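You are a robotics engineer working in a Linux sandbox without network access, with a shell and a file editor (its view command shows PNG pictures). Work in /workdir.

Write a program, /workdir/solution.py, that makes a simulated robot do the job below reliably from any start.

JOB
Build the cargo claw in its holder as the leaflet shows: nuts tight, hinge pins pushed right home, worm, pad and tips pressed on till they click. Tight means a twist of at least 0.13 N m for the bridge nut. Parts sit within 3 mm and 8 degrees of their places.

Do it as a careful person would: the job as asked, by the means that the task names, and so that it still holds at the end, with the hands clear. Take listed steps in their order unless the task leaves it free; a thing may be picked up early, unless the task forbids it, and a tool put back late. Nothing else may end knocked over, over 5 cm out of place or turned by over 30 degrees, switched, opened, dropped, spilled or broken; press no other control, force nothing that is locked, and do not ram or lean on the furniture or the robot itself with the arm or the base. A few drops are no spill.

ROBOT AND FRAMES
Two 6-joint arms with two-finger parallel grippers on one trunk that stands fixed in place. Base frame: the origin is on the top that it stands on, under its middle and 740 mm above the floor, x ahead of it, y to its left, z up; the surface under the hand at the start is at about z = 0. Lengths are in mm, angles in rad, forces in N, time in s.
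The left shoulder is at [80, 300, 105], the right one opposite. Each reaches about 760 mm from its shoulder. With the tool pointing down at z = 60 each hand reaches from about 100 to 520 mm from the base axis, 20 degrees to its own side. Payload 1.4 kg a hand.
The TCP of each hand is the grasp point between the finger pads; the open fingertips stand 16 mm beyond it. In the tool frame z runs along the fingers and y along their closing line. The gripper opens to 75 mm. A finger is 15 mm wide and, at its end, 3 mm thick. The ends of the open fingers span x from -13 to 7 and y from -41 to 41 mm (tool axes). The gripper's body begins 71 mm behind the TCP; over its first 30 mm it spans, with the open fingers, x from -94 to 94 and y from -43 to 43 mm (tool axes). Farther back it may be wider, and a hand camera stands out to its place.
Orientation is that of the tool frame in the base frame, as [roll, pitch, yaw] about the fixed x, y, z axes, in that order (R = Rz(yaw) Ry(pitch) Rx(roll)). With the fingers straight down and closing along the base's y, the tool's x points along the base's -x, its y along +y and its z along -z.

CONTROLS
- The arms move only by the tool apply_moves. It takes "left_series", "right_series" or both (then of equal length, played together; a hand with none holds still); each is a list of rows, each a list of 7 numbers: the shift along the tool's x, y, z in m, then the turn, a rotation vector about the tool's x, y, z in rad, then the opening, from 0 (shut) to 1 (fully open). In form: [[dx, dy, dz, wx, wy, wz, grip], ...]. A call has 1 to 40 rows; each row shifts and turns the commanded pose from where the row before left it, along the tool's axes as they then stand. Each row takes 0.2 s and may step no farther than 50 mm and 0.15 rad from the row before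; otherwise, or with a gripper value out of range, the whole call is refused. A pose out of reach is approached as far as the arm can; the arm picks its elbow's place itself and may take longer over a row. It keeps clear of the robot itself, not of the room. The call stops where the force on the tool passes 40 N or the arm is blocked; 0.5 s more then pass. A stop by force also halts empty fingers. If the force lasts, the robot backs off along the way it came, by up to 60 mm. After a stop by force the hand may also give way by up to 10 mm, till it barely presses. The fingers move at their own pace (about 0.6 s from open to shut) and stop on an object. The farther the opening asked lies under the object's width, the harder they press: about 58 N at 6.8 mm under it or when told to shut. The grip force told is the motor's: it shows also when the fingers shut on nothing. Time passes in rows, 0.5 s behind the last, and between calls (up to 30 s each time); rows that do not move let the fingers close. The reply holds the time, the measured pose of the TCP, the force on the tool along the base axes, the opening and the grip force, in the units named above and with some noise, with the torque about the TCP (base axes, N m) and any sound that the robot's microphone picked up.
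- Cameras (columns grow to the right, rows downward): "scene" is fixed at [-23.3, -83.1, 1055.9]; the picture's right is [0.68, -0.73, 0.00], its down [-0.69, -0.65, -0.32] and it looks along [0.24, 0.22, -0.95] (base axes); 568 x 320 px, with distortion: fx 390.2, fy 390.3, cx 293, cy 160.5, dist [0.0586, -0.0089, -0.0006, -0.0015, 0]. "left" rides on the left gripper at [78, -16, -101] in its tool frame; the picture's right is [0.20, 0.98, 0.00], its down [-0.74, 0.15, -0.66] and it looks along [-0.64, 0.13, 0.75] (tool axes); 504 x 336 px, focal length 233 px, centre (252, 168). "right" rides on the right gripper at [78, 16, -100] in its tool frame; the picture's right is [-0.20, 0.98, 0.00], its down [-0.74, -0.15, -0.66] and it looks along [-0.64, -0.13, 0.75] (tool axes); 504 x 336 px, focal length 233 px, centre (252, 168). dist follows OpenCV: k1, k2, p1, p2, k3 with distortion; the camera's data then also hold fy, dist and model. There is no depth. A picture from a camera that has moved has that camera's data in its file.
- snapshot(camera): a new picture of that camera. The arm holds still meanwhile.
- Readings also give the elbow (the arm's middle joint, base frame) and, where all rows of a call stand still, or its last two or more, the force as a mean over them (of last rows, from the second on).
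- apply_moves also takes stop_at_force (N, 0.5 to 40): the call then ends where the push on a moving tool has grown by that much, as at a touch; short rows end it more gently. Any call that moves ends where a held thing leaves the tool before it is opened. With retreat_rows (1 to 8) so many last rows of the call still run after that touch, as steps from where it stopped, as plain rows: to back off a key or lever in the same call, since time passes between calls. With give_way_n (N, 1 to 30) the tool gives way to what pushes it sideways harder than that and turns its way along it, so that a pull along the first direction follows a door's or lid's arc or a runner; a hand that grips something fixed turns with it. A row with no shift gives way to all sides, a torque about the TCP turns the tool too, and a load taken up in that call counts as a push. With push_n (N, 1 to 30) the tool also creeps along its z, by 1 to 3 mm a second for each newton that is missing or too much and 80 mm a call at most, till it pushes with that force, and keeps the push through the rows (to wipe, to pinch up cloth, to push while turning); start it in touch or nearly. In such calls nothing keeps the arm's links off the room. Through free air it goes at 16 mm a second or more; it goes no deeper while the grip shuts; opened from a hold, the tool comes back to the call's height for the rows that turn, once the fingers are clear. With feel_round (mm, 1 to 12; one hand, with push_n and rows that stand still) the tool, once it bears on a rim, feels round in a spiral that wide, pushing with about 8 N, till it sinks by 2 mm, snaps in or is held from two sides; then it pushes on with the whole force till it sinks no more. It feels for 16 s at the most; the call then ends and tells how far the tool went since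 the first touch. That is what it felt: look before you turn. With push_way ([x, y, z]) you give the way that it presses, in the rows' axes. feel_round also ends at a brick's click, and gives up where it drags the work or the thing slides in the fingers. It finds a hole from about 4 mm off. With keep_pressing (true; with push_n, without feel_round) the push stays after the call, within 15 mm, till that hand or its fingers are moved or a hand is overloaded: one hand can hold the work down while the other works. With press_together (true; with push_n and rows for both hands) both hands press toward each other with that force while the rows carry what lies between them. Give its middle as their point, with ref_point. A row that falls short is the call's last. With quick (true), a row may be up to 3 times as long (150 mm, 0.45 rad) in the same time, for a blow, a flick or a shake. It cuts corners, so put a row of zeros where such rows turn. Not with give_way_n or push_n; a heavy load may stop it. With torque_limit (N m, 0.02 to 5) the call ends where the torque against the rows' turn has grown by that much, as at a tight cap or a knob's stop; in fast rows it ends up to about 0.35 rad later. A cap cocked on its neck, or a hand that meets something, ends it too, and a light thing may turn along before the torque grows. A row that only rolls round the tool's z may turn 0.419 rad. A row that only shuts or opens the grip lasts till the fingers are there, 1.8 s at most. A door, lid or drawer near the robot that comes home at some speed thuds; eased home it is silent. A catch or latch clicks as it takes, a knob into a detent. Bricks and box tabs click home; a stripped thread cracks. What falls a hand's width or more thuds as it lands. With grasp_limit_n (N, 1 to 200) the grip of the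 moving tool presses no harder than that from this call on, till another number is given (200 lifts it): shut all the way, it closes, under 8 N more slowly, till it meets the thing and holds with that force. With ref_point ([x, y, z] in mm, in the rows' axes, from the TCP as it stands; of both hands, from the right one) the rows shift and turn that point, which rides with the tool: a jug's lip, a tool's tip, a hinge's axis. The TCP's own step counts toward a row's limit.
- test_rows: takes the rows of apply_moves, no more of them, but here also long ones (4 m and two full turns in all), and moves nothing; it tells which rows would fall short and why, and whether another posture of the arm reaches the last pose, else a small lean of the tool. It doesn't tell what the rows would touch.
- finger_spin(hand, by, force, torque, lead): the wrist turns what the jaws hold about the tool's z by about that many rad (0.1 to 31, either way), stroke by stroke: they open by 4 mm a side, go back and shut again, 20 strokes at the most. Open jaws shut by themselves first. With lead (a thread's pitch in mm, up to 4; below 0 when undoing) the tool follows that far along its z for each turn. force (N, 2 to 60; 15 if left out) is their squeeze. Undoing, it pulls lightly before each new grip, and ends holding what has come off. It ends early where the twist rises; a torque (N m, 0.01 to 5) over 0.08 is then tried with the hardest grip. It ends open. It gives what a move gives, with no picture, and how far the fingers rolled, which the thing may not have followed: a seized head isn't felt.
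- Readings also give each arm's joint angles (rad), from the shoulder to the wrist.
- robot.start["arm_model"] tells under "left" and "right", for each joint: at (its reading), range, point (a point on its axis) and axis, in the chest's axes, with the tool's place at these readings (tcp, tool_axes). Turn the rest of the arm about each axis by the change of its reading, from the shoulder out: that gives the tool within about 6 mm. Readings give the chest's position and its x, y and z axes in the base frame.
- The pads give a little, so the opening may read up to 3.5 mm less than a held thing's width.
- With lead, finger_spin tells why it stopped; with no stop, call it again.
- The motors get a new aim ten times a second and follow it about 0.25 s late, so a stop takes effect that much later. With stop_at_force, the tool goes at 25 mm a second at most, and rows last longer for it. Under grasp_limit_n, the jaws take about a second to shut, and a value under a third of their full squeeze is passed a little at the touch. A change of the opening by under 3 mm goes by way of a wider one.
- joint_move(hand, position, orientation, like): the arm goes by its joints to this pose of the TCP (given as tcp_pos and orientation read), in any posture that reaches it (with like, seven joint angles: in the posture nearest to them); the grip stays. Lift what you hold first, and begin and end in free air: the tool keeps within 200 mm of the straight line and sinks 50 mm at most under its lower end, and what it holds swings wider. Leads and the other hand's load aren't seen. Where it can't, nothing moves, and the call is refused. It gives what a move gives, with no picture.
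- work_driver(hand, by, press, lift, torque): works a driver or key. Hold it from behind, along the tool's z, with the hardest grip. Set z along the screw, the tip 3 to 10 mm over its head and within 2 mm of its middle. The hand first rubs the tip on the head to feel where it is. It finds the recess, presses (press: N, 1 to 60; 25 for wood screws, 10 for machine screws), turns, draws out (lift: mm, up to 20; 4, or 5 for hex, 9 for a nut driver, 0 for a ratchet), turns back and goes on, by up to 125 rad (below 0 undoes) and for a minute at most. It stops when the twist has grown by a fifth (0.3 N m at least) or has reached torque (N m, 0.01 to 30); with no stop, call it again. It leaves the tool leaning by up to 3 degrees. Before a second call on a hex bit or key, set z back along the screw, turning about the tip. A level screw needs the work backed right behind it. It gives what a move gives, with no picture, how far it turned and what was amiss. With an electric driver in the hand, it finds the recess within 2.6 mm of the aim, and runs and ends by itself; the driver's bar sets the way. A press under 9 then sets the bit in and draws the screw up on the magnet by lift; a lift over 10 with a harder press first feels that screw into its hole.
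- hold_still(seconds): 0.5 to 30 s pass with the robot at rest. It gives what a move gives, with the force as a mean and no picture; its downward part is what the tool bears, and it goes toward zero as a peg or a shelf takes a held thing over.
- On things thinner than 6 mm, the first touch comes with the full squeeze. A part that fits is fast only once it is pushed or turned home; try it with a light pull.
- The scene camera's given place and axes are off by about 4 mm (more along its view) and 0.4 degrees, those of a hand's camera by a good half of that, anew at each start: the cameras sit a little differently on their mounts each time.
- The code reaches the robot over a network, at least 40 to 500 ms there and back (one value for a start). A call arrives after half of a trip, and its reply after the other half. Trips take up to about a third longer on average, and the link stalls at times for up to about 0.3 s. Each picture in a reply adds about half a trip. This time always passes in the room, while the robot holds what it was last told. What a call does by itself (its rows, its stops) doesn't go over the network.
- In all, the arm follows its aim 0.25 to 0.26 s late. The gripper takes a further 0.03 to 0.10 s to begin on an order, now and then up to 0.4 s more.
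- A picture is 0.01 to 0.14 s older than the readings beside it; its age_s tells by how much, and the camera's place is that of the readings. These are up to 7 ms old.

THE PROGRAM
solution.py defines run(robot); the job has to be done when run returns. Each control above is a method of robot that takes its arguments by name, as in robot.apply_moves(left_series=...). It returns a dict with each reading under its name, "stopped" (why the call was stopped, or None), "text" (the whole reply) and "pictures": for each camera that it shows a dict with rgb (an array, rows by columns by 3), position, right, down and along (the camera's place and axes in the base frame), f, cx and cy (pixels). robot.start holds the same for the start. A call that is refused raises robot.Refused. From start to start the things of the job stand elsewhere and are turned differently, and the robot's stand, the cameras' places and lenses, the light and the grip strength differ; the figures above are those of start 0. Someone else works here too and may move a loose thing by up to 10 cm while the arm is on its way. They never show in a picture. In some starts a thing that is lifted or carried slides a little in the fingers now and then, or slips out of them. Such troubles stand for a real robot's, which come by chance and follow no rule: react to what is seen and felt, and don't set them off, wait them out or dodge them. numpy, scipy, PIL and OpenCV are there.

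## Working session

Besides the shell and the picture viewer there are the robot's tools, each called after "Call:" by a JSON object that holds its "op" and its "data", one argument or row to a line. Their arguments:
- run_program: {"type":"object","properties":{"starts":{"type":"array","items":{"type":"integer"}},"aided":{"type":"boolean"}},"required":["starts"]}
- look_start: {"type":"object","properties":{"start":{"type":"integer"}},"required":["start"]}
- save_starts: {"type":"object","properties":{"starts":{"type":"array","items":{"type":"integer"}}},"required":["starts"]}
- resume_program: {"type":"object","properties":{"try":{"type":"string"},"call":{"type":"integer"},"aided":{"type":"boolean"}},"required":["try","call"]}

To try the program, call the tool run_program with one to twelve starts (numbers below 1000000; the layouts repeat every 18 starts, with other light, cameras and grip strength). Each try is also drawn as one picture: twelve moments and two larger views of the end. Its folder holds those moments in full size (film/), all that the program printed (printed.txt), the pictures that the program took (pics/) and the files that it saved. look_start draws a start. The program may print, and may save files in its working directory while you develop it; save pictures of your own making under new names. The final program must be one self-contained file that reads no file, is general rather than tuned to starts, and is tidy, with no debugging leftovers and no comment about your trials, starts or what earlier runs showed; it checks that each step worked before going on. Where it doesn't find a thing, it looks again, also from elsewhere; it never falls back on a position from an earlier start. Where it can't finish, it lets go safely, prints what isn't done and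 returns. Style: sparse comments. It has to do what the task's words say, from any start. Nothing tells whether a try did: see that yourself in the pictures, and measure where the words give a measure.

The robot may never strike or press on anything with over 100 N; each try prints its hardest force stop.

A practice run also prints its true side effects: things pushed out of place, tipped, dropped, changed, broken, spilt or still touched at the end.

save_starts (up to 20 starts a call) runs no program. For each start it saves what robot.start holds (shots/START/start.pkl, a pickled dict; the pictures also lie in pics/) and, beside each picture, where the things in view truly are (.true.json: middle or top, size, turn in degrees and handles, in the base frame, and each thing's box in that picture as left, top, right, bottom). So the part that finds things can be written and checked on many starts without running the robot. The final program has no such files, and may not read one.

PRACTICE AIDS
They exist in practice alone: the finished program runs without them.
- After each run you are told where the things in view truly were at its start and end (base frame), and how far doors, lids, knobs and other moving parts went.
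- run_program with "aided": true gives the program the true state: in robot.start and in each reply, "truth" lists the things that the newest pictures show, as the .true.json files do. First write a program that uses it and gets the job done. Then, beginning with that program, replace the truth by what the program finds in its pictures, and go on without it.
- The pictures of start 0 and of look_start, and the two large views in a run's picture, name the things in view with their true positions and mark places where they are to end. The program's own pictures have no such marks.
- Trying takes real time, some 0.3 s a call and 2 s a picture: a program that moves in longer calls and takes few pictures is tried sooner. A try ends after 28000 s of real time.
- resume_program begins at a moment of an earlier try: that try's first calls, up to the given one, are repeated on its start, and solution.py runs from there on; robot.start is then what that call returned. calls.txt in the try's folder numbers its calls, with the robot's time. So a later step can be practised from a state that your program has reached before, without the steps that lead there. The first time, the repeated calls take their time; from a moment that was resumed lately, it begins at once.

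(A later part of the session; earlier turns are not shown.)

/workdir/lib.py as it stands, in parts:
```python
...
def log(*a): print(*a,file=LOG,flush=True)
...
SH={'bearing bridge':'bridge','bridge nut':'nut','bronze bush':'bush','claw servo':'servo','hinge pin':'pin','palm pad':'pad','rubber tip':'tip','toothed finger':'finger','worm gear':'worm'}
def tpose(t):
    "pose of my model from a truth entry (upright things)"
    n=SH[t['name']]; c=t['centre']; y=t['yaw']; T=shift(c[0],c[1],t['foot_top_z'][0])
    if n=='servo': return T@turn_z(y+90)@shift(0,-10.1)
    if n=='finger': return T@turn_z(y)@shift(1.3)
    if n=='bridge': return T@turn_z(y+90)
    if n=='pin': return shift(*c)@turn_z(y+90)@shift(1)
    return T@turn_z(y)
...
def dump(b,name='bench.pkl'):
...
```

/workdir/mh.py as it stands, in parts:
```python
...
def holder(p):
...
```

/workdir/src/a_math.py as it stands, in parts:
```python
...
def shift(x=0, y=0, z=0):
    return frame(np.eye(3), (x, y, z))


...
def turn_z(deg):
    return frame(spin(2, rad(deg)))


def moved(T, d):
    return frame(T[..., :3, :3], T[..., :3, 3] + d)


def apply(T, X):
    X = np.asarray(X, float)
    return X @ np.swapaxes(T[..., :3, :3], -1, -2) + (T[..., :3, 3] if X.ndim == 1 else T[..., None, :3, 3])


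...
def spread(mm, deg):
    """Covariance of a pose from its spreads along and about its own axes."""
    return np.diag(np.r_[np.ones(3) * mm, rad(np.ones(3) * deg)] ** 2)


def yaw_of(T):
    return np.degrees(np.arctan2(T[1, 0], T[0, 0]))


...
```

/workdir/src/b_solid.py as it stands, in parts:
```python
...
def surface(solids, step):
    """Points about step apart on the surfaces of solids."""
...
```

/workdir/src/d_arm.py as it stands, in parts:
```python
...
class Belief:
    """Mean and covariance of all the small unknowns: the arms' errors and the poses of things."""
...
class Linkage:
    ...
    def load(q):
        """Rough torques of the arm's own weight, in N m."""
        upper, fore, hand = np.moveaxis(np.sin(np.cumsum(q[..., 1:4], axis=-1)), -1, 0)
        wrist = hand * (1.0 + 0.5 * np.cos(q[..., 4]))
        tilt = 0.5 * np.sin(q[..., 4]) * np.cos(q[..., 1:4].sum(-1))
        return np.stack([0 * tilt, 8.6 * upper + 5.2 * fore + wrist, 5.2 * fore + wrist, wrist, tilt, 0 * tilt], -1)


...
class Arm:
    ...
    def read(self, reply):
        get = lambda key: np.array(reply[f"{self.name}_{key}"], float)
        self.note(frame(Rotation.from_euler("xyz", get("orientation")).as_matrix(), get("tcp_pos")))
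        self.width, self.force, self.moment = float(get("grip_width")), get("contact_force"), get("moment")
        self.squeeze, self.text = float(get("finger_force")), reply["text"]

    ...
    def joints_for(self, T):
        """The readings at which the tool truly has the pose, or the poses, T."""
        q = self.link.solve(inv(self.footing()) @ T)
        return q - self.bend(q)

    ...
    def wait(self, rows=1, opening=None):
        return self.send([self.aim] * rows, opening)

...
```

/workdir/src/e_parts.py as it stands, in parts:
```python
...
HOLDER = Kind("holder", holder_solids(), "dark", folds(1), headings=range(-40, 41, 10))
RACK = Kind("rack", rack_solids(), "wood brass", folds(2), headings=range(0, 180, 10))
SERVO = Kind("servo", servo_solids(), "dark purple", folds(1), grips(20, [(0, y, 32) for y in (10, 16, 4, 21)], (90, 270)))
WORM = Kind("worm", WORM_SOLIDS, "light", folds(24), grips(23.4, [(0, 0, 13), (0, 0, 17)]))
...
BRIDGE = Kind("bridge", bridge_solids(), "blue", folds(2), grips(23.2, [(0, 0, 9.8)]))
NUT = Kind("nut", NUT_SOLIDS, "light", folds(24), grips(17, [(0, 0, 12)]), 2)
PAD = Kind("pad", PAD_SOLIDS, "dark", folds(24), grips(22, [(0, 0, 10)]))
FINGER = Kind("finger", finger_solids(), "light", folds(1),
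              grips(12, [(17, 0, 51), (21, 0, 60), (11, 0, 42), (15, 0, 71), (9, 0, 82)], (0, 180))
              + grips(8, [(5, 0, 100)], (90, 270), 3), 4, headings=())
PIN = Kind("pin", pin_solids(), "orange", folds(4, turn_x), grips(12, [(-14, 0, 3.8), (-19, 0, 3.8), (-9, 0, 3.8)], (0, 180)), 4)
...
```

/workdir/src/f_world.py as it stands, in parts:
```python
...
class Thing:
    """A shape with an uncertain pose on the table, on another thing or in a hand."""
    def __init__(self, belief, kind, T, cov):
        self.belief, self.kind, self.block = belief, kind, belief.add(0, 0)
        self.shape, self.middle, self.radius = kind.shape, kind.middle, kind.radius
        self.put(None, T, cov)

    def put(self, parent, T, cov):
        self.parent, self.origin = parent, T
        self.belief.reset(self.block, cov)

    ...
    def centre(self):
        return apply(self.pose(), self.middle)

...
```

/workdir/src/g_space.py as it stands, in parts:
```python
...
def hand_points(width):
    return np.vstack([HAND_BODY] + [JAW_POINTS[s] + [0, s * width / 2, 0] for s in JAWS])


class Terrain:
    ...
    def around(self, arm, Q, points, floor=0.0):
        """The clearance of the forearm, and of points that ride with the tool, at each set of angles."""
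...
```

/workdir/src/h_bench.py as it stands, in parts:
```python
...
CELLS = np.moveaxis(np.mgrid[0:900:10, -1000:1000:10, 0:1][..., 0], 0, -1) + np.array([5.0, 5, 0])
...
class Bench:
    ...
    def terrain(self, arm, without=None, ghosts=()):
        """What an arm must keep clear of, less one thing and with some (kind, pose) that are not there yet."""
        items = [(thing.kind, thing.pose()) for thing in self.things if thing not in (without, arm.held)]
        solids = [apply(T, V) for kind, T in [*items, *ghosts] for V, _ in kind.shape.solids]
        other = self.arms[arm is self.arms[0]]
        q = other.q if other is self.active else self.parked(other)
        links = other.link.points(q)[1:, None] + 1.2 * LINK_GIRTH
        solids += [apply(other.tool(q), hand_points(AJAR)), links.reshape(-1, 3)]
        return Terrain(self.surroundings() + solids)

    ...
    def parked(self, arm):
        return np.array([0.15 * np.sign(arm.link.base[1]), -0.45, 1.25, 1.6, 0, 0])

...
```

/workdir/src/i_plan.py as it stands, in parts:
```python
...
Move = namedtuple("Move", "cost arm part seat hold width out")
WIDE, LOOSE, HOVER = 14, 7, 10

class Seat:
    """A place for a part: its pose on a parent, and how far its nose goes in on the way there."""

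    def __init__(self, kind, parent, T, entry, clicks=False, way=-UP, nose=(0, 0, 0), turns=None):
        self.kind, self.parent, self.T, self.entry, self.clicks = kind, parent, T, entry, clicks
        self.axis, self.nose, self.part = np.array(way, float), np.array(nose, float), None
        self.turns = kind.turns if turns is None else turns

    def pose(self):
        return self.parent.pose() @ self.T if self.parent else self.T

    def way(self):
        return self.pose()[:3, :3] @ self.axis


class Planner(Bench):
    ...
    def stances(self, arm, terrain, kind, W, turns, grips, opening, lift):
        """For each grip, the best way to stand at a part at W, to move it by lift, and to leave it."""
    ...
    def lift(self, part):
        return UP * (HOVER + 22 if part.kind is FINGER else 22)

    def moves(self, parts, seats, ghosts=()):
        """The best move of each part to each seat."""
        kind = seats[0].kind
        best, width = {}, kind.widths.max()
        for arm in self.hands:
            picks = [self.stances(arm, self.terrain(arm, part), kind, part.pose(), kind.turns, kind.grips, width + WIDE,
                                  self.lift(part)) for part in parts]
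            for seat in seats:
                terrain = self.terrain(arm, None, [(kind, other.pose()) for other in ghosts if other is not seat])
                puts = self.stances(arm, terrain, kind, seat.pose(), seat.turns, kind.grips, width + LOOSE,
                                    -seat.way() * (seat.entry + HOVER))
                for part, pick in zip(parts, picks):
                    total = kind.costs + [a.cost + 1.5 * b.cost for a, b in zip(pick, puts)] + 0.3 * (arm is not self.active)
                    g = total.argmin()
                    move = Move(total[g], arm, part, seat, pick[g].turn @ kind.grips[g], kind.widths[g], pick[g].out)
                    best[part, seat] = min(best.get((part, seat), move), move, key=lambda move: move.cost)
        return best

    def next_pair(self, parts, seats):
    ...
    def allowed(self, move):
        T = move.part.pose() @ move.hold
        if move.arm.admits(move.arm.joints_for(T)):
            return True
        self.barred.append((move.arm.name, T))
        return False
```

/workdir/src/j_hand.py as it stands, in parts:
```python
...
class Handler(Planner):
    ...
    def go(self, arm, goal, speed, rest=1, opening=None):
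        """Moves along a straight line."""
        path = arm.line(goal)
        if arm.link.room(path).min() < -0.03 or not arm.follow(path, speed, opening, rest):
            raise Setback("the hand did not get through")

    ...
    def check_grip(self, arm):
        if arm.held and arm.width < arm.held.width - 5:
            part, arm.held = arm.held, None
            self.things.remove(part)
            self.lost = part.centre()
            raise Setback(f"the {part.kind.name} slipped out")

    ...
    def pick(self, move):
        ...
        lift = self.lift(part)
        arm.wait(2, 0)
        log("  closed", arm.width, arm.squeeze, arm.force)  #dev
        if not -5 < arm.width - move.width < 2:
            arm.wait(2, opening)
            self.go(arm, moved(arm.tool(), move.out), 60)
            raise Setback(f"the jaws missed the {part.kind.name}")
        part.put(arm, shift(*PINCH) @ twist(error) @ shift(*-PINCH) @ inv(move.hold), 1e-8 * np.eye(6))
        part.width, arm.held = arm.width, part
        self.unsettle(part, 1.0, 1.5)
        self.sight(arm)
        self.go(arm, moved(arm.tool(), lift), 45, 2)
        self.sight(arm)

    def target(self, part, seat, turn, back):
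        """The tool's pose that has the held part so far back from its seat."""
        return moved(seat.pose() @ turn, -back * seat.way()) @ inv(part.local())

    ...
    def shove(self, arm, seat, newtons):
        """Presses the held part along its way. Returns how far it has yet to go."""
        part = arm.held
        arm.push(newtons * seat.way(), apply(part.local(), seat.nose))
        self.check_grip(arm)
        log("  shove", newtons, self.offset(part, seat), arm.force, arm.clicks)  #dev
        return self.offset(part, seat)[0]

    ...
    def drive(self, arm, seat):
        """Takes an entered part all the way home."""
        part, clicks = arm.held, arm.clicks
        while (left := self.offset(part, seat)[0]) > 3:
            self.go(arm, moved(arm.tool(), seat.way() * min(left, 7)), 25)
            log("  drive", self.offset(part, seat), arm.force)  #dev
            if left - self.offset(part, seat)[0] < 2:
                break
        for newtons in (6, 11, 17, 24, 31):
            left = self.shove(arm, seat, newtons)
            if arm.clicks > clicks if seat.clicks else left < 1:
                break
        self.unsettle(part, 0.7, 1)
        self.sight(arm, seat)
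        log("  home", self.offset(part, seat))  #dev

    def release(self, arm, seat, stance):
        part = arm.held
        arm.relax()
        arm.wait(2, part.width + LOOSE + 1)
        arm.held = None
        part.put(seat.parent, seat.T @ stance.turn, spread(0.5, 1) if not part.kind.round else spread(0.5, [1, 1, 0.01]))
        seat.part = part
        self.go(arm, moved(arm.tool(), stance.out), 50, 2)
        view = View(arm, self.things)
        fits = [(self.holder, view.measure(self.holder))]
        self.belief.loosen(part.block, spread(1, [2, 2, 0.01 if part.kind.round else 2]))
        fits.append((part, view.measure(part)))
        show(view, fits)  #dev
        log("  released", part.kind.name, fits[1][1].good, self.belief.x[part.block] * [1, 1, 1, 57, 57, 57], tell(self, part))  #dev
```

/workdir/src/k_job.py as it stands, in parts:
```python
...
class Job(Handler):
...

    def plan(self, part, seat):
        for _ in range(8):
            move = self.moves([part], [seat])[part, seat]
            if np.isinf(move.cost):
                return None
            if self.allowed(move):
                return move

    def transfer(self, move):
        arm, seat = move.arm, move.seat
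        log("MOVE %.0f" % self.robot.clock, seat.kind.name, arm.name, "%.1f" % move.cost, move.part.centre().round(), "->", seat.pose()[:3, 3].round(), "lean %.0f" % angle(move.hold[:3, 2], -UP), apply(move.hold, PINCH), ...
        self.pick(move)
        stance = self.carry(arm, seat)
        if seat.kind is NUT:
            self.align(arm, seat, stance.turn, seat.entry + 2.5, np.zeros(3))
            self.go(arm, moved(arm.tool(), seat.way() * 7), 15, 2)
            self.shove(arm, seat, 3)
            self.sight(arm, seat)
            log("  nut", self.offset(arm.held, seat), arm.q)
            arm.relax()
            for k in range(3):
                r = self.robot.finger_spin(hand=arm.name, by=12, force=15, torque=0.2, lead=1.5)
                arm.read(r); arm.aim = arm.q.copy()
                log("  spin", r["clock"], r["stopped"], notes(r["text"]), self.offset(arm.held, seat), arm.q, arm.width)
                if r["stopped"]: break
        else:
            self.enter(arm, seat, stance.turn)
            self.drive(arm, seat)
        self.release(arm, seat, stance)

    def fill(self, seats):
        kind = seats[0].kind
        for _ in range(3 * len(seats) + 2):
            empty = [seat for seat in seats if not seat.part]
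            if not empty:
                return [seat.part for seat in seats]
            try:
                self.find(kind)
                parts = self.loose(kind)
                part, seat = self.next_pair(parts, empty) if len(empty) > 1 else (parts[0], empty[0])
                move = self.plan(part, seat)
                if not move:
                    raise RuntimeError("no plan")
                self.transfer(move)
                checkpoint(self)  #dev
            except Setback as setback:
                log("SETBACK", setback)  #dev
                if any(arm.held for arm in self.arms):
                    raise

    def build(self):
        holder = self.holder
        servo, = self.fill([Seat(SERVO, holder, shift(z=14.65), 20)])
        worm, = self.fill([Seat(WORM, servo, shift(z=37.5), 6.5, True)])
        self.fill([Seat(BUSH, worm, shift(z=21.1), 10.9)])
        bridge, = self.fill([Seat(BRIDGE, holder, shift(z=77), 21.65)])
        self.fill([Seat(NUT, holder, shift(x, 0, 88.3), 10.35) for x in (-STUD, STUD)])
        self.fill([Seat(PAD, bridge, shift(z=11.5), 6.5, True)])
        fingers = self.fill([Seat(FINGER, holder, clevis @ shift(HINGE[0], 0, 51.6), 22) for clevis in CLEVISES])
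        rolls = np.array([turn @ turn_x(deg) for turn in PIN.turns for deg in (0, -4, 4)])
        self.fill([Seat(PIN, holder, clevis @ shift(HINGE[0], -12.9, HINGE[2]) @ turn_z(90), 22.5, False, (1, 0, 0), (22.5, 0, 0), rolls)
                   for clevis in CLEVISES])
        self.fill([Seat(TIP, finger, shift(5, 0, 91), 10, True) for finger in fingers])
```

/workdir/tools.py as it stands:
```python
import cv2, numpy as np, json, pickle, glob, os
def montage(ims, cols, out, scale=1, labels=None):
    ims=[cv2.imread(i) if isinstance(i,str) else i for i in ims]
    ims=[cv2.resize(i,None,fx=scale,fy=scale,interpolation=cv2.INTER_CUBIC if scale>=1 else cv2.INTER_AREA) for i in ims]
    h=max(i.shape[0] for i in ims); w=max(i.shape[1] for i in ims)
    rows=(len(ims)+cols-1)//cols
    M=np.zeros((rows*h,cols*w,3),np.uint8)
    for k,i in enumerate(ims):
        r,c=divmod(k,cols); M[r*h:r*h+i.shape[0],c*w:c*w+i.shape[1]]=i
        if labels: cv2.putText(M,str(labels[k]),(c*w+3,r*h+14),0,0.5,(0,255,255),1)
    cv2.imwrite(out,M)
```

```bash
cd /workdir && python - <<'E'
p='src/i_plan.py'; s=open(p).read()
s=s.replace("WIDE, LOOSE, HOVER = 14, 7, 10","WIDE, LOOSE, HOVER = 14, 5, 10")
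s=s.replace('''    """A place for a part: its pose on a parent, and how far its nose goes in on the way there."""

    def __init__(self, kind, parent, T, entry, clicks=False, way=-UP, nose=(0, 0, 0), turns=None):
        self.kind, self.parent, self.T, self.entry, self.clicks = kind, parent, T, entry, clicks
''','''    """Where the hand leaves a part: its pose on a parent, how far its nose goes in on the way there,
    and how far it then sinks by itself."""

    def __init__(self, kind, parent, T, entry, clicks=False, sinks=0, way=-UP, nose=(0, 0, 0), turns=None):
        self.kind, self.parent, self.T, self.entry, self.clicks, self.sinks = kind, parent, T, entry, clicks, sinks
''')
a=s.index("        best, width = {}"); b=s.index("        return best\n")
s=s[:a]+'''        best = {}
        for arm, width in itertools.product(self.hands, np.unique(kind.widths)):
            grips, costs = kind.grips[kind.widths == width], kind.costs[kind.widths == width]
            picks = [self.stances(arm, self.terrain(arm, part), kind, part.pose(), kind.turns, grips, width + WIDE,
                                  self.lift(part)) for part in parts]
            for seat in seats:
                terrain = self.terrain(arm, None, [(kind, other.pose()) for other in ghosts if other is not seat])
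                puts = self.stances(arm, terrain, kind, seat.pose(), seat.turns, grips, width + LOOSE,
                                    -seat.way() * (seat.entry + HOVER))
                for part, pick in zip(parts, picks):
                    total = costs + [a.cost + 1.5 * b.cost for a, b in zip(pick, puts)] + 0.3 * (arm is not self.active)
                    g = total.argmin()
                    move = Move(total[g], arm, part, seat, pick[g].turn @ grips[g], width, pick[g].out)
                    best[part, seat] = min(best.get((part, seat), move), move, key=lambda move: move.cost)
'''+s[b:]
open(p,'w').write(s)
p='src/e_parts.py'; s=open(p).read()
s=s.replace("grips(20, [(0, y, 32) for y in (10, 16, 4, 21)], (90, 270))","grips(20, [(0, y, 34) for y in (10, 15, 5, 0, 20)], (90, 270))")
open(p,'w').write(s)
p='src/k_job.py'; s=open(p).read()
s=s.replace("Seat(SERVO, holder, shift(z=14.65), 20)","Seat(SERVO, holder, shift(z=26.65), 8, sinks=12)")
s=s.replace("22.5, False, (1, 0, 0), (22.5, 0, 0), rolls)","22.5, way=(1, 0, 0), nose=(22.5, 0, 0), turns=rolls)")
open(p,'w').write(s)
p='src/j_hand.py'; s=open(p).read()
s=s.replace("        for newtons in (6, 11, 17, 24, 31):","        for newtons in () if seat.sinks else (6, 11, 17, 24, 31):")
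s=s.replace("arm.wait(2, part.width + LOOSE + 1)","arm.wait(2, part.width + LOOSE)")
s=s.replace("part.put(seat.parent, seat.T @ stance.turn,","part.put(seat.parent, moved(seat.T, -seat.sinks * UP) @ stance.turn,")
s=s.replace("part.width, arm.held = arm.width, part","part.width, arm.held = move.width, part")
s=s.replace("arm.width < arm.held.width - 5","arm.width < arm.held.width - 5.5")
open(p,'w').write(s)
E
python fake.py 0,13,8 "  carry"
```

```text
===== 0
MOVE 4 servo left 7.8 [156.  52.  22.] -> [325. 134.  27.] lean 20 [ 0. 15. 34.] [ 0.    0.   26.49]
  carry 4.4 [-0.48  0.03  1.53  1.4   0.31  1.08] [ 2.5  2.5  2.5  2.5  2.5  2.5  2.5  5.  10.  10. ] [ 0.    0.   26.47]
MOVE 39 worm left 2.2 [ 204. -103.   16.] -> [325. 134.  52.] lean 20 [ 0.  0. 17.] [ 0.    0.   31.49]
  carry 0.9 [-0.61 -0.01  1.62  1.21 -0.2  -0.58] [ 5.  5.  5.  5. 10. 10. 10. 10. 10. 10.] [ 0.    0.   31.49]
MOVE 76 bush left 4.1 [269.  33.   5.] -> [325. 134.  73.] lean 0 [0.  0.  9.5] [ 0.    0.   15.55]
  carry 2.2 [-0.7   0.2   1.41  1.51  0.    1.13] [10. 10. 10. 10. 10. 20. 20. 20. 20. 20.] [ 0.    0.   15.55]
MOVE 113 bridge left 5.3 [ 121. -175.    9.] -> [325. 134.  77.] lean 20 [ 0.  -0.   9.8] [ 0.    0.   24.69]
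  carry 2.0 [-0.61 -0.01  1.57  1.26 -0.2  -0.58] [10. 10. 20. 20. 20. 20. 20. 20. 20. 20.] [ 0.    0.   24.69]
  costs [[2.5, 2.5], [2.5, 2.5]]
MOVE 161 nut left 2.5 [ 323. -151.    7.] -> [352. 133.  88.] lean 25 [ 0.  0. 12.] [ 0.    0.   18.77]
  carry 1.2 [-0.53 -0.03  1.6   1.1   0.   -0.  ] [10. 10. 20. 20. 20. 20. 20. 20. 20. 20.] [ 0.    0.   18.77]
MOVE 197 nut left 2.5 [264. -75.   7.] -> [299. 134.  88.] lean 20 [ 0.  0. 12.] [ 0.    0.   18.54]
  carry 1.2 [-0.63 -0.12  1.67  1.21 -0.03 -0.09] [10. 10. 20. 20. 20. 20. 20. 20. 20. 20.] [ 0.    0.   18.53]
Traceback (most recent call last):
  File "/workdir/fake.py", line 36, in <module>
    try: B.build()
         ~~~~~~~^^
  File "/workdir/src/k_job.py", line 75, in build
    self.fill([Seat(PAD, bridge, shift(z=11.5), 6.5, True)])
    ~~~~~~~~~^^^^^^^^^^^^^^^^^^^^^^^^^^^^^^^^^^^^^^^^^^^^^^^
  File "/workdir/src/k_job.py", line 60, in fill
    raise RuntimeError("no plan")
RuntimeError: no plan

clock 232.7999999999998 cpu 5.257677793502808
===== 13
MOVE 4 servo left 6.7 [200.  70.  22.] -> [325.  33.  27.] lean 45 [ 0.  5. 34.] [ 0.    0.   27.06]
  carry 2.4 [-0.58  0.01  1.67  0.94  0.63  0.83] [ 2.5  2.5  2.5  2.5  2.5  2.5  2.5  5.  10.  10. ] [ 0.    0.   27.05]
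MOVE 38 worm left 3.0 [ 426. -111.   16.] -> [325.  33.  52.] lean 30 [-0.  0. 13.] [ 0.   0.  35.9]
  carry 1.3 [-0.91  0.16  1.48  1.13 -0.41 -0.84] [ 5.  5.  5.  5. 10. 10. 10. 10. 10. 10.] [ 0.   0.  35.9]
MOVE 77 bush left 3.7 [232. -81.   5.] -> [325.  33.  73.] lean 10 [ 0.  -0.   9.5] [ 0.   0.  16.4]
  carry 2.1 [-0.81  0.39  1.15  1.41  0.04  0.23] [10. 10. 10. 10. 10. 20. 20. 20. 20. 20.] [ 0.   0.  16.4]
Traceback (most recent call last):
  File "/workdir/fake.py", line 36, in <module>
    try: B.build()
         ~~~~~~~^^
  File "/workdir/src/k_job.py", line 73, in build
    bridge, = self.fill([Seat(BRIDGE, holder, shift(z=77), 21.65)])
              ~~~~~~~~~^^^^^^^^^^^^^^^^^^^^^^^^^^^^^^^^^^^^^^^^^^^^
  File "/workdir/src/k_job.py", line 60, in fill
    raise RuntimeError("no plan")
RuntimeError: no plan

clock 114.20000000000002 cpu 2.1950743198394775
===== 8
MOVE 4 servo left 6.8 [229. -78.  22.] -> [329. 133.  27.] lean 45 [ 0.  5. 34.] [ 0.    0.   27.06]
  carry 2.5 [-0.27 -0.06  1.7   1.23  0.74  1.22] [ 2.5  2.5  2.5  2.5  2.5  2.5  2.5  5.  10.  10. ] [ 0.    0.   26.84]
MOVE 43 worm left 2.1 [453. 160.  16.] -> [329. 133.  52.] lean 15 [-0.  0. 17.] [ 0.    0.   31.19]
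  carry 0.9 [-0.57  0.07  1.53  1.29 -0.14 -0.55] [ 5.  5.  5.  5. 10. 10. 10. 10. 10. 10.] [ 0.    0.   31.19]
MOVE 77 bush left 4.0 [  95. -148.    5.] -> [329. 133.  73.] lean 0 [0.  0.  9.5] [ 0.    0.   15.55]
  carry 2.2 [-0.71  0.16  1.43  1.52  0.    1.4 ] [ 5. 10. 10. 10. 10. 20. 20. 20. 20. 20.] [ 0.    0.   15.55]
Traceback (most recent call last):
  File "/workdir/fake.py", line 36, in <module>
    try: B.build()
         ~~~~~~~^^
  File "/workdir/src/k_job.py", line 73, in build
    bridge, = self.fill([Seat(BRIDGE, holder, shift(z=77), 21.65)])
              ~~~~~~~~~^^^^^^^^^^^^^^^^^^^^^^^^^^^^^^^^^^^^^^^^^^^^
  File "/workdir/src/k_job.py", line 60, in fill
    raise RuntimeError("no plan")
RuntimeError: no plan

clock 120.4 cpu 2.207737684249878
```

```bash
cd /workdir && python - <<'E'
p='src/i_plan.py'; s=open(p).read()
s+='''
    def plan(self, part, seat):
        """The best move of a part to a seat that the robot allows, or None."""
        for _ in range(10):
            move = self.moves([part], [seat])[part, seat]
            if np.isinf(move.cost) or self.allowed(move):
                return None if np.isinf(move.cost) else move

    def spots(self, kind):
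        """Seats on bare table, the roomiest and handiest first."""
        taken = np.vstack([apply(thing.pose(), thing.shape.V)[::3, :2] for thing in self.things if not thing.parent])
        plate = apply(self.holder.pose(), surface(HOLDER.shape.solids[:1], 20))[:, :2]
        cells = CELLS[::2, ::2][(self.table & (CELLS[..., 0] > 110) & (CELLS[..., 0] < NEAR - 30))[::2, ::2]]
        room = norm(cells[:, None, :2] - np.vstack([taken, plate]), axis=2).min(1) - kind.radius
        reach = np.max([norm(cells - arm.link.base, axis=1) for arm in self.hands], 0)
        worth, seats = np.where(room > 22, np.minimum(room, 60) - reach / 5, -np.inf), []
        while np.isfinite(worth.max()) and len(seats) < 12:
            spot = cells[worth.argmax()]
            worth[norm(cells - spot, axis=1) < 70] = -np.inf
            headings = (0,) if kind.round else range(0, 360 // len(kind.turns) if kind is not PIN else 360, 60)
            seats += [Seat(kind, None, shift(*spot) @ turn_z(heading) @ kind.rests[0], 0) for heading in headings]
        return seats

    def relay(self, part, seat, stops):
        """The move to the best of some stops on the way to a seat, with the cost of both legs."""
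        probes = [Thing(Belief(), part.kind, stop.pose(), 0) for stop in stops]
        first, second = self.moves([part], stops), self.moves(probes, [seat])
        costs = [first[part, stop].cost + second[probe, seat].cost for stop, probe in zip(stops, probes)]
        log("  relay", np.round(costs, 1))  #dev
        move = self.plan(part, stops[np.argmin(costs)]) if np.isfinite(min(costs)) else None
        return move and move._replace(cost=min(costs))
'''
open(p,'w').write(s)
p='src/k_job.py'; s=open(p).read()
a=s.index("    def plan(self"); b=s.index("    def transfer(")
s=s[:a]+s[b:]
s=s.replace('''        if seat.kind is NUT:
            self.align''','''        if not seat.entry:
            self.go(arm, self.target(arm.held, seat, stance.turn, 0), 25, 2)
            self.shove(arm, seat, 2)
        elif seat.kind is NUT:
            self.align''')
s=s.replace('''                if not move:
                    raise RuntimeError("no plan")
                self.transfer(move)
''','''                if not move or move.cost > 14:
                    stops = [other for other in empty if other is not seat] if kind is FINGER else self.spots(kind)
                    detour = stops and self.relay(part, seat, stops)
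                    if detour and (not move or detour.cost < move.cost):
                        self.transfer(detour)
                        move = self.plan(part, seat)
                if not move:
                    raise RuntimeError("no plan")
                self.transfer(move)
''')
open(p,'w').write(s)
p='src/j_hand.py'; s=open(p).read()
s=s.replace("        part.width, arm.held = move.width, part\n","        part.width, arm.held = move.width, part\n        if part.seat:\n            part.seat.part = part.seat = None\n")
s=s.replace("        seat.part = part\n","        seat.part, part.seat = part, seat\n")
open(p,'w').write(s)
p='src/f_world.py'; s=open(p).read()
s=s.replace("        self.put(None, T, cov)\n","        self.seat = self.width = None\n        self.put(None, T, cov)\n")
open(p,'w').write(s)
p='src/e_parts.py'; s=open(p).read()
s=s.replace("grips(17, [(0, 0, 12)]), 2)","grips(17, [(0, 0, 12)], leans=(0,)) + grips(17, [(0, 0, 12)], cost=6), 2)")
open(p,'w').write(s)
E
python fake.py 0,13,8
```

```text
===== 0
MOVE 4 servo left 7.8 [156.  52.  22.] -> [325. 134.  27.] lean 20 [ 0. 15. 34.] [ 0.    0.   26.49]
MOVE 39 worm left 2.2 [ 204. -103.   16.] -> [325. 134.  52.] lean 20 [ 0.  0. 17.] [ 0.    0.   31.49]
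MOVE 76 bush left 4.1 [269.  33.   5.] -> [325. 134.  73.] lean 0 [0.  0.  9.5] [ 0.    0.   15.55]
MOVE 113 bridge left 5.3 [ 121. -175.    9.] -> [325. 134.  77.] lean 20 [ 0.  -0.   9.8] [ 0.    0.   24.69]
  costs [[3.1, 3.1], [8.5, 8.5]]
MOVE 161 nut left 8.5 [ 323. -151.    7.] -> [352. 133.  88.] lean 25 [ 0.  0. 12.] [ 0.    0.   18.77]
MOVE 197 nut left 3.1 [264. -75.   7.] -> [299. 134.  88.] lean 0 [ 0.  0. 12.] [ 0.    0.   17.05]
MOVE 234 pad right 5.3 [ 246. -318.    8.] -> [185. -35.   0.] lean 10 [ 0.  0. 10.] [ 0.    0.   21.85]
MOVE 271 pad right 4.0 [185. -35.   8.] -> [325. 134.  89.] lean 25 [ 0.  0. 10.] [ 0.    0.   22.72]
  costs [[40, 40, 40, 40], [40, 40, 40, 40], [40, 40, 40, 40], [40, 40, 40, 40]]
Traceback (most recent call last):
  File "/workdir/fake.py", line 36, in <module>
    try: B.build()
         ~~~~~~~^^
  File "/workdir/src/k_job.py", line 77, in build
    fingers = self.fill([Seat(FINGER, holder, clevis @ shift(HINGE[0], 0, 51.6), 22) for clevis in CLEVISES])
  File "/workdir/src/k_job.py", line 61, in fill
    raise RuntimeError("no plan")
RuntimeError: no plan

clock 305.49999999999983 cpu 14.827065706253052
===== 13
MOVE 4 servo left 6.7 [200.  70.  22.] -> [325.  33.  27.] lean 45 [ 0.  5. 34.] [ 0.    0.   27.06]
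MOVE 38 worm left 3.0 [ 426. -111.   16.] -> [325.  33.  52.] lean 30 [-0.  0. 13.] [ 0.   0.  35.9]
MOVE 77 bush left 3.7 [232. -81.   5.] -> [325.  33.  73.] lean 10 [ 0.  -0.   9.5] [ 0.   0.  16.4]
MOVE 114 bridge right 5.2 [ 580. -188.    9.] -> [ 185. -115.    0.] lean 30 [0.  0.  9.8] [ 0.   0.  25.1]
MOVE 154 bridge right 2.9 [ 185. -115.    9.] -> [325.  33.  77.] lean 15 [0.  0.  9.8] [ 0.    0.   24.39]
  costs [[3.5, 8.6], [3.5, 8.7]]
MOVE 201 nut right 8.6 [ 375. -227.    7.] -> [352.  33.  88.] lean 20 [-0.  0. 12.] [ 0.    0.   18.54]
MOVE 239 nut right 3.5 [ 249. -266.    7.] -> [298.  33.  88.] lean 0 [ 0.  0. 12.] [ 0.    0.   17.05]
MOVE 275 pad right 3.7 [ 328. -221.    8.] -> [325.  33.  89.] lean 20 [-0.  0. 10.] [ 0.    0.   22.49]
  costs [[40.0, 40.0, 40.0, 40.0], [40.0, 40.0, 40.0, 40.0], [40.0, 40.0, 40.0, 40.0], [40.0, 40.0, 40.0, 5.9]]
Traceback (most recent call last):
  File "/workdir/fake.py", line 36, in <module>
    try: B.build()
         ~~~~~~~^^
  File "/workdir/src/k_job.py", line 77, in build
    fingers = self.fill([Seat(FINGER, holder, clevis @ shift(HINGE[0], 0, 51.6), 22) for clevis in CLEVISES])
  File "/workdir/src/k_job.py", line 61, in fill
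    raise RuntimeError("no plan")
RuntimeError: no plan

clock 314.2999999999997 cpu 11.584424495697021
===== 8
MOVE 4 servo left 6.8 [229. -78.  22.] -> [329. 133.  27.] lean 45 [ 0.  5. 34.] [ 0.    0.   27.06]
MOVE 43 worm left 2.1 [453. 160.  16.] -> [329. 133.  52.] lean 15 [-0.  0. 17.] [ 0.    0.   31.19]
MOVE 77 bush left 4.0 [  95. -148.    5.] -> [329. 133.  73.] lean 0 [0.  0.  9.5] [ 0.    0.   15.55]
Traceback (most recent call last):
  File "/workdir/fake.py", line 36, in <module>
    try: B.build()
         ~~~~~~~^^
  File "/workdir/src/k_job.py", line 74, in build
    bridge, = self.fill([Seat(BRIDGE, holder, shift(z=77), 21.65)])
              ~~~~~~~~~^^^^^^^^^^^^^^^^^^^^^^^^^^^^^^^^^^^^^^^^^^^^
  File "/workdir/src/k_job.py", line 61, in fill
    raise RuntimeError("no plan")
RuntimeError: no plan

clock 120.4 cpu 4.171258449554443
```

```bash
cd /workdir && cat > d1.py <<'E'
import sys; sys.argv=['x',sys.argv[1]]
src=open('fake.py').read().replace("try: B.build()","try: pass")
exec(src)
H=B.holder
for k,z in ((BRIDGE,77),(PAD,88.5)): B.things.append(Thing(B.belief,k,H.pose()@shift(z=z),spread(1,1)))
for x in (-STUD,STUD): B.things.append(Thing(B.belief,NUT,H.pose()@shift(x,0,88.3),spread(1,1)))
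seats=[Seat(FINGER, H, clevis @ shift(HINGE[0], 0, 51.6), 22) for clevis in CLEVISES]
K=FINGER
lab=['%d/%d/%d'%(apply(g,PINCH)[2].round(),round(yaw_of(g@turn_z(180)))%360,round(np.degrees(np.arcsin(-g[2,0])))) for g in K.grips]
def rep(nm,a,t,W,op,lift):
    poses=W@K.grips; Q=a.joints_for(poses); ok=a.link.room(Q)>0.035; ok2=ok&(a.link.room(a.joints_for(moved(poses,lift)))>0.035)
    c=t.around(a,Q[ok2],hand_points(op)[::2]); st=B.stances(a,t,K,W,K.turns,K.grips,op,lift)
    print(a.name,nm,ok.sum(),ok2.sum(),(c>0).sum(),' '.join('%s:%.1f'%(l,s.cost) for l,s in zip(lab,st) if np.isfinite(s.cost)))
for a in B.arms:
    for p in B.all(K)[::3]: rep('pick %s'%p.centre().round(),a,B.terrain(a,p),p.pose(),26,UP*32)
    for i,s in enumerate(seats): rep('put%d'%i,a,B.terrain(a),s.pose(),17,UP*32)
E
python d1.py 0
```

```text
===== 0
clock 4.0 cpu 0.00647735595703125
left pick [390. 439.  60.] 72 63 63 51/0/0:1.9 51/0/5:1.3 51/0/10:1.1 51/0/15:1.0 51/0/20:1.0 51/0/25:1.0 51/0/30:1.0 51/0/35:1.0 51/0/40:1.0 51/0/45:1.1 60/0/0:1.9 60/0/5:1.1 60/0/10:1.1 60/0/15:1.0 60/0/20:1.0 60/0/25:1.0 60/0/30:1.0 60/0/35:1.0 60/0/40:1.0 60/0/45:1.0 42/0/0:1.7 42/0/5:1.3 42/0/10:1.1 42/0/15:1.1 42/0/20:1.1 42/0/25:1.0 42/0/30:1.0 42/0/35:1.1 42/0/40:1.1 42/0/45:1.2 71/0/0:1.7 71/0/5:1.0 71/0/10:0.9 71/0/15:0.8 71/0/20:0.8 71/0/25:0.7 71/0/30:0.7 71/0/35:0.7 71/0/40:0.8 71/0/45:0.8 82/0/0:1.9 82/0/5:1.0 82/0/10:0.8 82/0/15:0.8 82/0/20:0.7 82/0/25:0.7 82/0/30:0.7 82/0/35:0.7 82/0/40:0.7 82/0/45:0.8 100/90/5:1.2 100/90/10:0.9 100/90/15:0.8 100/90/20:0.8 100/90/25:0.7 100/90/30:0.7 100/90/35:0.8 100/90/40:0.8 100/90/45:1.1 100/270/-20:2.2 100/270/-15:2.9
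left pick [349. 270.  61.] 91 81 63 51/0/10:2.5 51/0/15:1.0 51/0/20:1.0 51/0/25:0.9 51/0/30:0.9 51/0/35:1.0 51/0/40:1.0 51/0/45:1.0 60/0/15:1.5 60/0/20:1.0 60/0/25:0.9 60/0/30:0.9 60/0/35:0.9 60/0/40:0.9 60/0/45:1.0 42/0/5:5.1 42/0/10:1.6 42/0/15:1.1 42/0/20:1.0 42/0/25:1.0 42/0/30:1.0 42/0/35:1.0 42/0/40:1.1 42/0/45:1.1 71/0/10:1.5 71/0/15:1.0 71/0/20:0.7 71/0/25:0.7 71/0/30:0.7 71/0/35:0.7 71/0/40:0.7 71/0/45:0.7 82/0/5:2.4 82/0/10:1.0 82/0/15:0.9 82/0/20:0.7 82/0/25:0.6 82/0/30:0.6 82/0/35:0.6 82/0/40:0.6 82/0/45:0.7 100/90/-20:1.9 100/90/-15:1.5 100/90/-10:1.2 100/90/-5:1.1 100/90/0:1.0 100/90/5:0.9 100/90/10:1.0 100/90/15:1.0 100/90/20:1.0 100/90/25:1.1 100/90/30:1.2 100/90/35:1.5 100/90/40:1.9 100/270/-20:1.0 100/270/-15:1.0 100/270/-10:0.9 100/270/-5:0.9 100/270/0:1.0 100/270/5:1.1 100/270/10:1.2 100/270/15:1.6 100/270/20:2.5
left put0 113 89 64 51/0/15:1.9 51/0/20:1.4 51/0/25:1.4 51/0/30:1.4 51/0/35:1.4 51/0/40:1.5 51/0/45:1.5 51/180/-20:1.7 51/180/-15:1.8 51/180/-10:1.5 51/180/-5:5.0 60/0/15:2.7 60/0/20:1.8 60/0/25:1.4 60/0/30:1.2 60/0/35:1.2 60/0/40:1.3 60/0/45:1.3 60/180/-20:1.3 60/180/-15:1.4 60/180/-10:1.8 42/0/10:3.0 42/0/15:1.6 42/0/20:1.5 42/0/25:1.4 42/0/30:1.4 42/0/35:1.5 42/0/40:1.9 42/0/45:2.0 42/180/-15:4.6 42/180/-10:2.6 42/180/-5:2.2 71/0/10:5.6 71/0/15:1.9 71/0/20:1.4 71/0/25:1.2 71/0/30:1.2 71/0/35:1.2 71/0/40:1.3 71/0/45:1.3 71/180/-20:1.1 71/180/-15:1.2 71/180/-10:1.5 71/180/-5:2.1 82/0/10:2.6 82/0/15:1.7 82/0/20:1.4 82/0/25:1.2 82/0/30:1.2 82/0/35:1.2 82/0/40:1.3 82/0/45:1.4 82/180/-20:1.1 82/180/-15:1.2 82/180/-10:1.5 82/180/-5:2.1 100/270/10:1.4 100/270/15:0.8 100/270/20:0.7 100/270/25:0.6 100/270/30:0.6 100/270/35:0.6 100/270/40:0.6 100/270/45:0.6
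left put1 80 53 53 51/180/5:1.4 51/180/10:1.2 51/180/15:1.2 51/180/20:1.4 51/180/25:1.4 51/180/30:1.5 51/180/35:1.7 51/180/40:1.9 51/180/45:2.0 60/180/5:1.2 60/180/10:1.0 60/180/15:1.2 60/180/20:1.3 60/180/25:1.5 60/180/30:1.6 60/180/35:1.8 60/180/40:1.9 60/180/45:2.3 42/180/5:1.8 42/180/10:1.2 42/180/15:1.1 42/180/20:1.2 42/180/25:1.4 42/180/30:1.6 42/180/35:1.8 42/180/40:1.9 42/180/45:2.0 71/180/5:1.2 71/180/10:1.0 71/180/15:0.9 71/180/20:1.1 71/180/25:1.2 71/180/30:1.4 71/180/35:1.5 71/180/40:1.7 71/180/45:1.8 82/180/5:1.3 82/180/10:1.0 82/180/15:0.8 82/180/20:0.8 82/180/25:1.0 82/180/30:1.2 82/180/35:1.3 82/180/40:1.4 82/180/45:1.6
left put2 140 93 92 51/0/-20:2.6 51/0/-15:2.7 51/0/-10:2.9 51/180/10:3.2 51/180/15:3.0 51/180/20:3.0 51/180/25:2.9 51/180/30:3.3 60/0/-20:2.9 60/0/-15:2.9 60/0/-10:3.0 60/180/10:3.1 60/180/15:3.0 60/180/20:3.1 60/180/25:3.6 42/0/-20:2.8 42/0/-15:2.9 42/0/-10:3.2 42/180/15:3.0 42/180/20:2.9 42/180/25:2.9 42/180/30:3.0 42/180/35:3.2 71/0/-20:3.6 71/0/-15:3.5 100/90/10:1.1 100/90/15:0.8 100/90/20:0.7 100/90/25:0.6 100/90/30:0.6 100/90/35:0.5 100/90/40:0.5 100/90/45:0.5
left put3 63 44 44 51/0/10:1.5 51/0/15:1.2 51/0/20:0.9 51/0/25:0.8 51/0/30:0.8 51/0/35:0.9 51/0/40:0.9 51/0/45:0.9 60/0/10:2.0 60/0/15:1.2 60/0/20:1.0 60/0/25:0.8 60/0/30:0.7 60/0/35:0.7 60/0/40:0.7 60/0/45:0.7 42/0/10:1.5 42/0/15:1.2 42/0/20:1.1 42/0/25:1.0 42/0/30:1.0 42/0/35:1.0 42/0/40:1.4 42/0/45:1.4 71/0/10:1.5 71/0/15:1.1 71/0/20:0.8 71/0/25:0.7 71/0/30:0.7 71/0/35:0.7 71/0/40:0.6 71/0/45:0.6 82/0/10:1.5 82/0/15:0.9 82/0/20:0.8 82/0/25:0.7 82/0/30:0.6 82/0/35:0.6 82/0/40:0.6 82/0/45:0.6
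right pick [390. 439.  60.] 0 0 0 
right pick [349. 270.  61.] 0 0 0 
right put0 16 12 12 51/0/35:1.7 51/0/40:1.1 51/0/45:1.0 60/0/40:1.1 60/0/45:0.8 42/0/35:1.4 42/0/40:1.4 42/0/45:1.4 71/0/40:0.8 71/0/45:0.7 82/0/40:0.7 82/0/45:0.6
right put1 5 3 3 100/270/35:0.7 100/270/40:0.6 100/270/45:0.5
right put2 39 34 34 51/180/15:2.0 51/180/20:1.2 51/180/25:0.9 51/180/30:0.8 51/180/35:0.8 51/180/40:0.8 51/180/45:0.7 60/180/15:1.8 60/180/20:1.0 60/180/25:0.8 60/180/30:0.8 60/180/35:0.7 60/180/40:0.7 60/180/45:0.7 42/180/15:2.1 42/180/20:1.3 42/180/25:1.1 42/180/30:1.0 42/180/35:1.0 42/180/40:1.0 42/180/45:1.0 71/180/15:3.0 71/180/20:1.0 71/180/25:0.8 71/180/30:0.7 71/180/35:0.7 71/180/40:0.7 71/180/45:0.6 82/180/20:1.0 82/180/25:0.8 82/180/30:0.7 82/180/35:0.6 82/180/40:0.6 82/180/45:0.6
right put3 5 4 4 100/90/30:0.7 100/90/35:0.6 100/90/40:0.5 100/90/45:0.5
```

```bash
cd /workdir && python - <<'E'
p='src/h_bench.py'; s=open(p).read()
s=s.replace("        q = other.q if other is self.active else self.parked(other)\n","        q = self.parked(other)\n")
open(p,'w').write(s)
E
cat > mklay0.py <<'E'
from lib import *
import json
L=pickle.load(open('layouts.pkl','rb'))
HY=[133,-367,-168,-17,83,-18,-168,-73,133,-15,-179,-67,-61,31,-58,-69,-77,-64]
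for n in range(18):
    if n in L: continue
    T={}
    for f in glob.glob(f'shots/{n}/pics/*.true.json'):
        for t in json.load(open(f))['things']:
            if t['name'] in SH: T[(t['name'],tuple(t['centre']))]=t
    th=[(SH[t['name']],tpose(t)) for t in T.values() if t['name']!='toothed finger']
    F=sorted([tpose(t) for t in T.values() if t['name']=='toothed finger'],key=lambda T:T[1,3])
    if not F: print(n,'no fingers'); continue
    R=F[0]@inv(SLOTS[0]); th+=[('finger',R@s) for s in SLOTS]+[('rack',R),('holder',shift(275.5 if n==3 else 325.6,HY[n]))]
    miss={}
    for k in PARTS:
        for i in range(k.count-sum(a==k.name for a,_ in th)):
            miss[k.name]=i+1
            c=[(x,HY[n]+y) for x in (220,160,280,400,340) for y in ((120,180,240,300) if k is PIN else (-200,-260,-320,-380,-140))]
            c=max(c,key=lambda p:min(70,min(np.hypot(T[0,3]-p[0],T[1,3]-p[1])-(90 if a=='holder' else 0) for a,T in th),np.hypot(p[0]-60,abs(p[1])-300)-120))
            th.append((k.name,shift(*c)@k.rests[0]))
    print(n,len(F),R[:2,3],round(yaw_of(R)),miss)
    L[n]=(th,(CELLS[...,0]<470)|(CELLS[...,1]<HY[n]-120)&(CELLS[...,0]<700),[HY[n]-615,HY[n]+700])
pickle.dump(L,open('layouts.pkl','wb'))
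E
python mklay0.py; python fake.py 0,13,1,3 | cut -c1-150 | grep -v -E "servo|worm|bush"
```

```text
1 4 [ 378.57 -142.05] -24 {'tip': 3}
2 4 [352.17 141.9 ] 10 {'bush': 1, 'tip': 2}
3 4 [352.77 212.7 ] -15 {'pin': 2, 'tip': 1}
4 4 [398.2  341.66] 6 {'pin': 1, 'tip': 2}
5 4 [376.74 281.95] 3 {'worm': 1, 'tip': 2}
6 4 [396.37  97.7 ] -4 {'bush': 1, 'pad': 1, 'tip': 1}
7 4 [362.9  183.68] 19 {'bridge': 1, 'tip': 2}
9 4 [472.66 256.11] 27 {'tip': 3}
10 4 [416.63  82.99] 30 {'worm': 1, 'tip': 2}
11 4 [380.3 184. ] 0 {'pin': 2, 'tip': 1}
12 4 [338.74 194.95] 3 {'tip': 3}
14 4 [358.2  209.66] 6 {'bush': 1, 'nut': 1, 'tip': 1}
15 4 [419.61 211.15] 22 {'bush': 1, 'tip': 2}
16 4 [369.68 161.65] 11 {'bush': 1, 'tip': 2}
17 4 [451.39 212.39] -6 {'nut': 1, 'pad': 1, 'tip': 1}
===== 0
MOVE 113 bridge left 5.3 [ 121. -175.    9.] -> [325. 134.  77.] lean 20 [ 0.  -0.   9.8] [ 0.    0.   24.69]
  costs [[3.1, 3.1], [8.5, 8.5]]
MOVE 161 nut left 8.5 [ 323. -151.    7.] -> [352. 133.  88.] lean 25 [ 0.  0. 12.] [ 0.    0.   18.77]
MOVE 197 nut left 3.1 [264. -75.   7.] -> [299. 134.  88.] lean 0 [ 0.  0. 12.] [ 0.    0.   17.05]
MOVE 234 pad right 4.5 [ 246. -318.    8.] -> [325. 134.  89.] lean 25 [ 0.  0. 10.] [ 0.    0.   22.72]
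  costs [[3.5, 40.0, 5.1, 2.7], [3.5, 40.0, 5.2, 2.7], [3.5, 40.0, 5.3, 2.7], [3.5, 40.0, 5.4, 2.6]]
MOVE 277 finger left 10.3 [376. 382.  60.] -> [293. 101.  52.] lean 20 [  5.   0. 100.] [ 0.    0.   17.52]
MOVE 328 finger left 4.8 [294. 102. 102.] -> [293. 166.  52.] lean 10 [21.  0. 60.] [-11.96 -11.92  47.13]
  costs [[3.0, 4.8, 2.2], [3.2, 5.0, 2.4], [3.2, 5.1, 2.3]]
MOVE 374 finger left 4.8 [390. 439.  60.] -> [293. 101.  52.] lean 25 [  5.   0. 100.] [ 0.    0.   17.77]
  costs [[3.2, 2.4], [3.2, 2.3]]
MOVE 423 finger left 3.2 [362. 326.  61.] -> [358. 166.  52.] lean 25 [17.  0. 51.] [ 0.    0.   66.78]
MOVE 470 finger left 2.2 [349. 270.  61.] -> [358. 101.  52.] lean 20 [17.  0. 51.] [ 0.   0.  66.5]
  costs [[40.0, 40.0, 40.0, 40.0], [40.0, 40.0, 40.0, 40.0], [40.0, 40.0, 40.0, 40.0], [40.0, 12.4, 5.8, 5.3]]
Traceback (most recent call last):
  File "/workdir/fake.py", line 36, in <module>
    try: B.build()
         ~~~~~~~^^
  File "/workdir/src/k_job.py", line 79, in build
    self.fill([Seat(PIN, holder, clevis @ shift(HINGE[0], -12.9, HINGE[2]) @ turn_z(90), 22.5, way=(1, 0, 0), nose=(22.5, 0, 0), turns=rolls)
    ~~~~~~~~~^^^^^^^^^^^^^^^^^^^^^^^^^^^^^^^^^^^^^^^^^^^^^^^^^^^^^^^^^^^^^^^^^^^^^^^^^^^^^^^^^^^^^^^^^^^^^^^^^^^^^^^^^^^^^^^^^^^^^^^^^^^^^^^^
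  File "/workdir/src/k_job.py", line 61, in fill
    raise RuntimeError("no plan")
RuntimeError: no plan

clock 516.7000000000004 cpu 17.89882731437683
===== 13
MOVE 115 bridge right 3.2 [ 580. -188.    9.] -> [325.  33.  77.] lean 30 [0.  0.  9.8] [ 0.   0.  25.1]
  costs [[3.5, 8.6], [3.5, 8.7]]
MOVE 163 nut right 8.6 [ 375. -227.    7.] -> [352.  33.  88.] lean 20 [-0.  0. 12.] [ 0.    0.   18.54]
MOVE 199 nut right 3.5 [ 249. -266.    7.] -> [298.  33.  88.] lean 0 [ 0.  0. 12.] [ 0.    0.   17.05]
MOVE 236 pad right 3.7 [ 328. -221.    8.] -> [325.  33.  89.] lean 20 [-0.  0. 10.] [ 0.    0.   22.49]
  costs [[40.0, 40.0, 5.2, 2.9], [40.0, 40.0, 5.2, 2.9], [40.0, 40.0, 5.4, 2.9], [6.1, 40.0, 5.5, 2.9]]
MOVE 276 finger left 14.5 [376. 359.  60.] -> [358.  66.  52.] lean 35 [11.  0. 42.] [ 0.    0.   76.07]
SETBACK the finger cannot be seated as it is held
Traceback (most recent call last):
  File "/workdir/fake.py", line 36, in <module>
    try: B.build()
         ~~~~~~~^^
  File "/workdir/src/k_job.py", line 77, in build
    fingers = self.fill([Seat(FINGER, holder, clevis @ shift(HINGE[0], 0, 51.6), 22) for clevis in CLEVISES])
  File "/workdir/src/k_job.py", line 58, in fill
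    self.transfer(detour)
    ~~~~~~~~~~~~~^^^^^^^^
  File "/workdir/src/k_job.py", line 22, in transfer
    stance = self.carry(arm, seat)
  File "/workdir/src/j_hand.py", line 106, in carry
    raise Setback(f"the {part.kind.name} cannot be seated as it is held")
lib.Setback: the finger cannot be seated as it is held

clock 294.0999999999998 cpu 9.52415418624878
===== 1
MOVE 155 bridge right 2.6 [ 298. -531.    9.] -> [ 326. -367.   77.] lean 10 [0.  0.  9.8] [ 0.    0.   24.05]
  costs [[2.9, 3.0], [3.0, 3.0]]
MOVE 200 nut right 3.0 [ 236. -632.    7.] -> [ 299. -367.   88.] lean 0 [ 0.  0. 12.] [ 0.    0.   17.05]
MOVE 241 nut right 3.0 [ 207. -559.    7.] -> [ 353. -367.   88.] lean 0 [ 0.  0. 12.] [ 0.    0.   17.05]
MOVE 279 pad right 3.6 [ 340. -729.    8.] -> [ 326. -367.   88.] lean 20 [ 0.  0. 10.] [ 0.    0.   22.49]
  costs [[2.6, 40.0, 5.2, 2.7], [2.7, 40.0, 5.2, 2.7], [3.5, 40.0, 5.4, 3.2], [4.8, 40.0, 6.7, 4.4]]
MOVE 316 finger right 9.9 [413. -62.  60.] -> [ 358. -334.   52.] lean 45 [15.  0. 71.] [ 0.    0.   47.06]
MOVE 359 finger right 5.5 [ 357. -335.  102.] -> [ 293. -334.   52.] lean 25 [  5.   0. 100.] [ 0.    0.   17.72]
  costs [[2.6, 5.2, 2.7], [2.7, 5.2, 2.7], [3.5, 5.4, 3.2]]
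MOVE 407 finger right 5.4 [ 389. -115.   60.] -> [ 293. -400.   52.] lean 15 [  5.   0. 100.] [ 0.    0.   17.19]
  costs [[2.6, 2.7], [2.7, 2.7]]
MOVE 455 finger right 2.7 [ 366. -168.   60.] -> [ 358. -400.   52.] lean 25 [15.  0. 71.] [ 0.    0.   46.72]
MOVE 499 finger right 2.4 [ 342. -221.   60.] -> [ 358. -334.   52.] lean 20 [17.  0. 51.] [ 0.    0.   66.49]
  costs [[40.0, 3.2, 7.9, 3.3], [40.0, 12.0, 9.5, 4.7], [40.0, 3.8, 8.7, 3.9], [40.0, 5.6, 9.5, 4.9]]
Traceback (most recent call last):
  File "/workdir/fake.py", line 36, in <module>
    try: B.build()
         ~~~~~~~^^
  File "/workdir/src/k_job.py", line 79, in build
    self.fill([Seat(PIN, holder, clevis @ shift(HINGE[0], -12.9, HINGE[2]) @ turn_z(90), 22.5, way=(1, 0, 0), nose=(22.5, 0, 0), turns=rolls)
    ~~~~~~~~~^^^^^^^^^^^^^^^^^^^^^^^^^^^^^^^^^^^^^^^^^^^^^^^^^^^^^^^^^^^^^^^^^^^^^^^^^^^^^^^^^^^^^^^^^^^^^^^^^^^^^^^^^^^^^^^^^^^^^^^^^^^^^^^^
  File "/workdir/src/k_job.py", line 61, in fill
    raise RuntimeError("no plan")
RuntimeError: no plan

clock 543.8 cpu 21.210522890090942
===== 3
MOVE 162 bridge right 2.8 [ 283. -217.    9.] -> [276. -17.  77.] lean 15 [0.  0.  9.8] [ 0.    0.   24.39]
  costs [[3.0, 3.1], [3.9, 4.0]]
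MOVE 209 nut right 3.9 [ 182. -250.    7.] -> [249. -17.  88.] lean 0 [ 0.  0. 12.] [ 0.    0.   17.05]
MOVE 248 nut right 3.1 [ 293. -287.    7.] -> [302. -17.  88.] lean 0 [ 0.  0. 12.] [ 0.    0.   17.05]
MOVE 286 pad right 3.7 [ 252. -322.    8.] -> [276. -17.  88.] lean 15 [ 0.  0. 10.] [ 0.    0.   22.19]
  costs [[5.3, 40.0, 4.3, 2.9], [5.5, 40.0, 4.3, 2.9], [6.1, 40.0, 4.3, 2.9], [40.0, 40.0, 4.3, 2.9]]
Traceback (most recent call last):
  File "/workdir/fake.py", line 36, in <module>
    try: B.build()
         ~~~~~~~^^
  File "/workdir/src/k_job.py", line 77, in build
    fingers = self.fill([Seat(FINGER, holder, clevis @ shift(HINGE[0], 0, 51.6), 22) for clevis in CLEVISES])
  File "/workdir/src/k_job.py", line 61, in fill
    raise RuntimeError("no plan")
RuntimeError: no plan

clock 323.1999999999998 cpu 11.678897857666016
```

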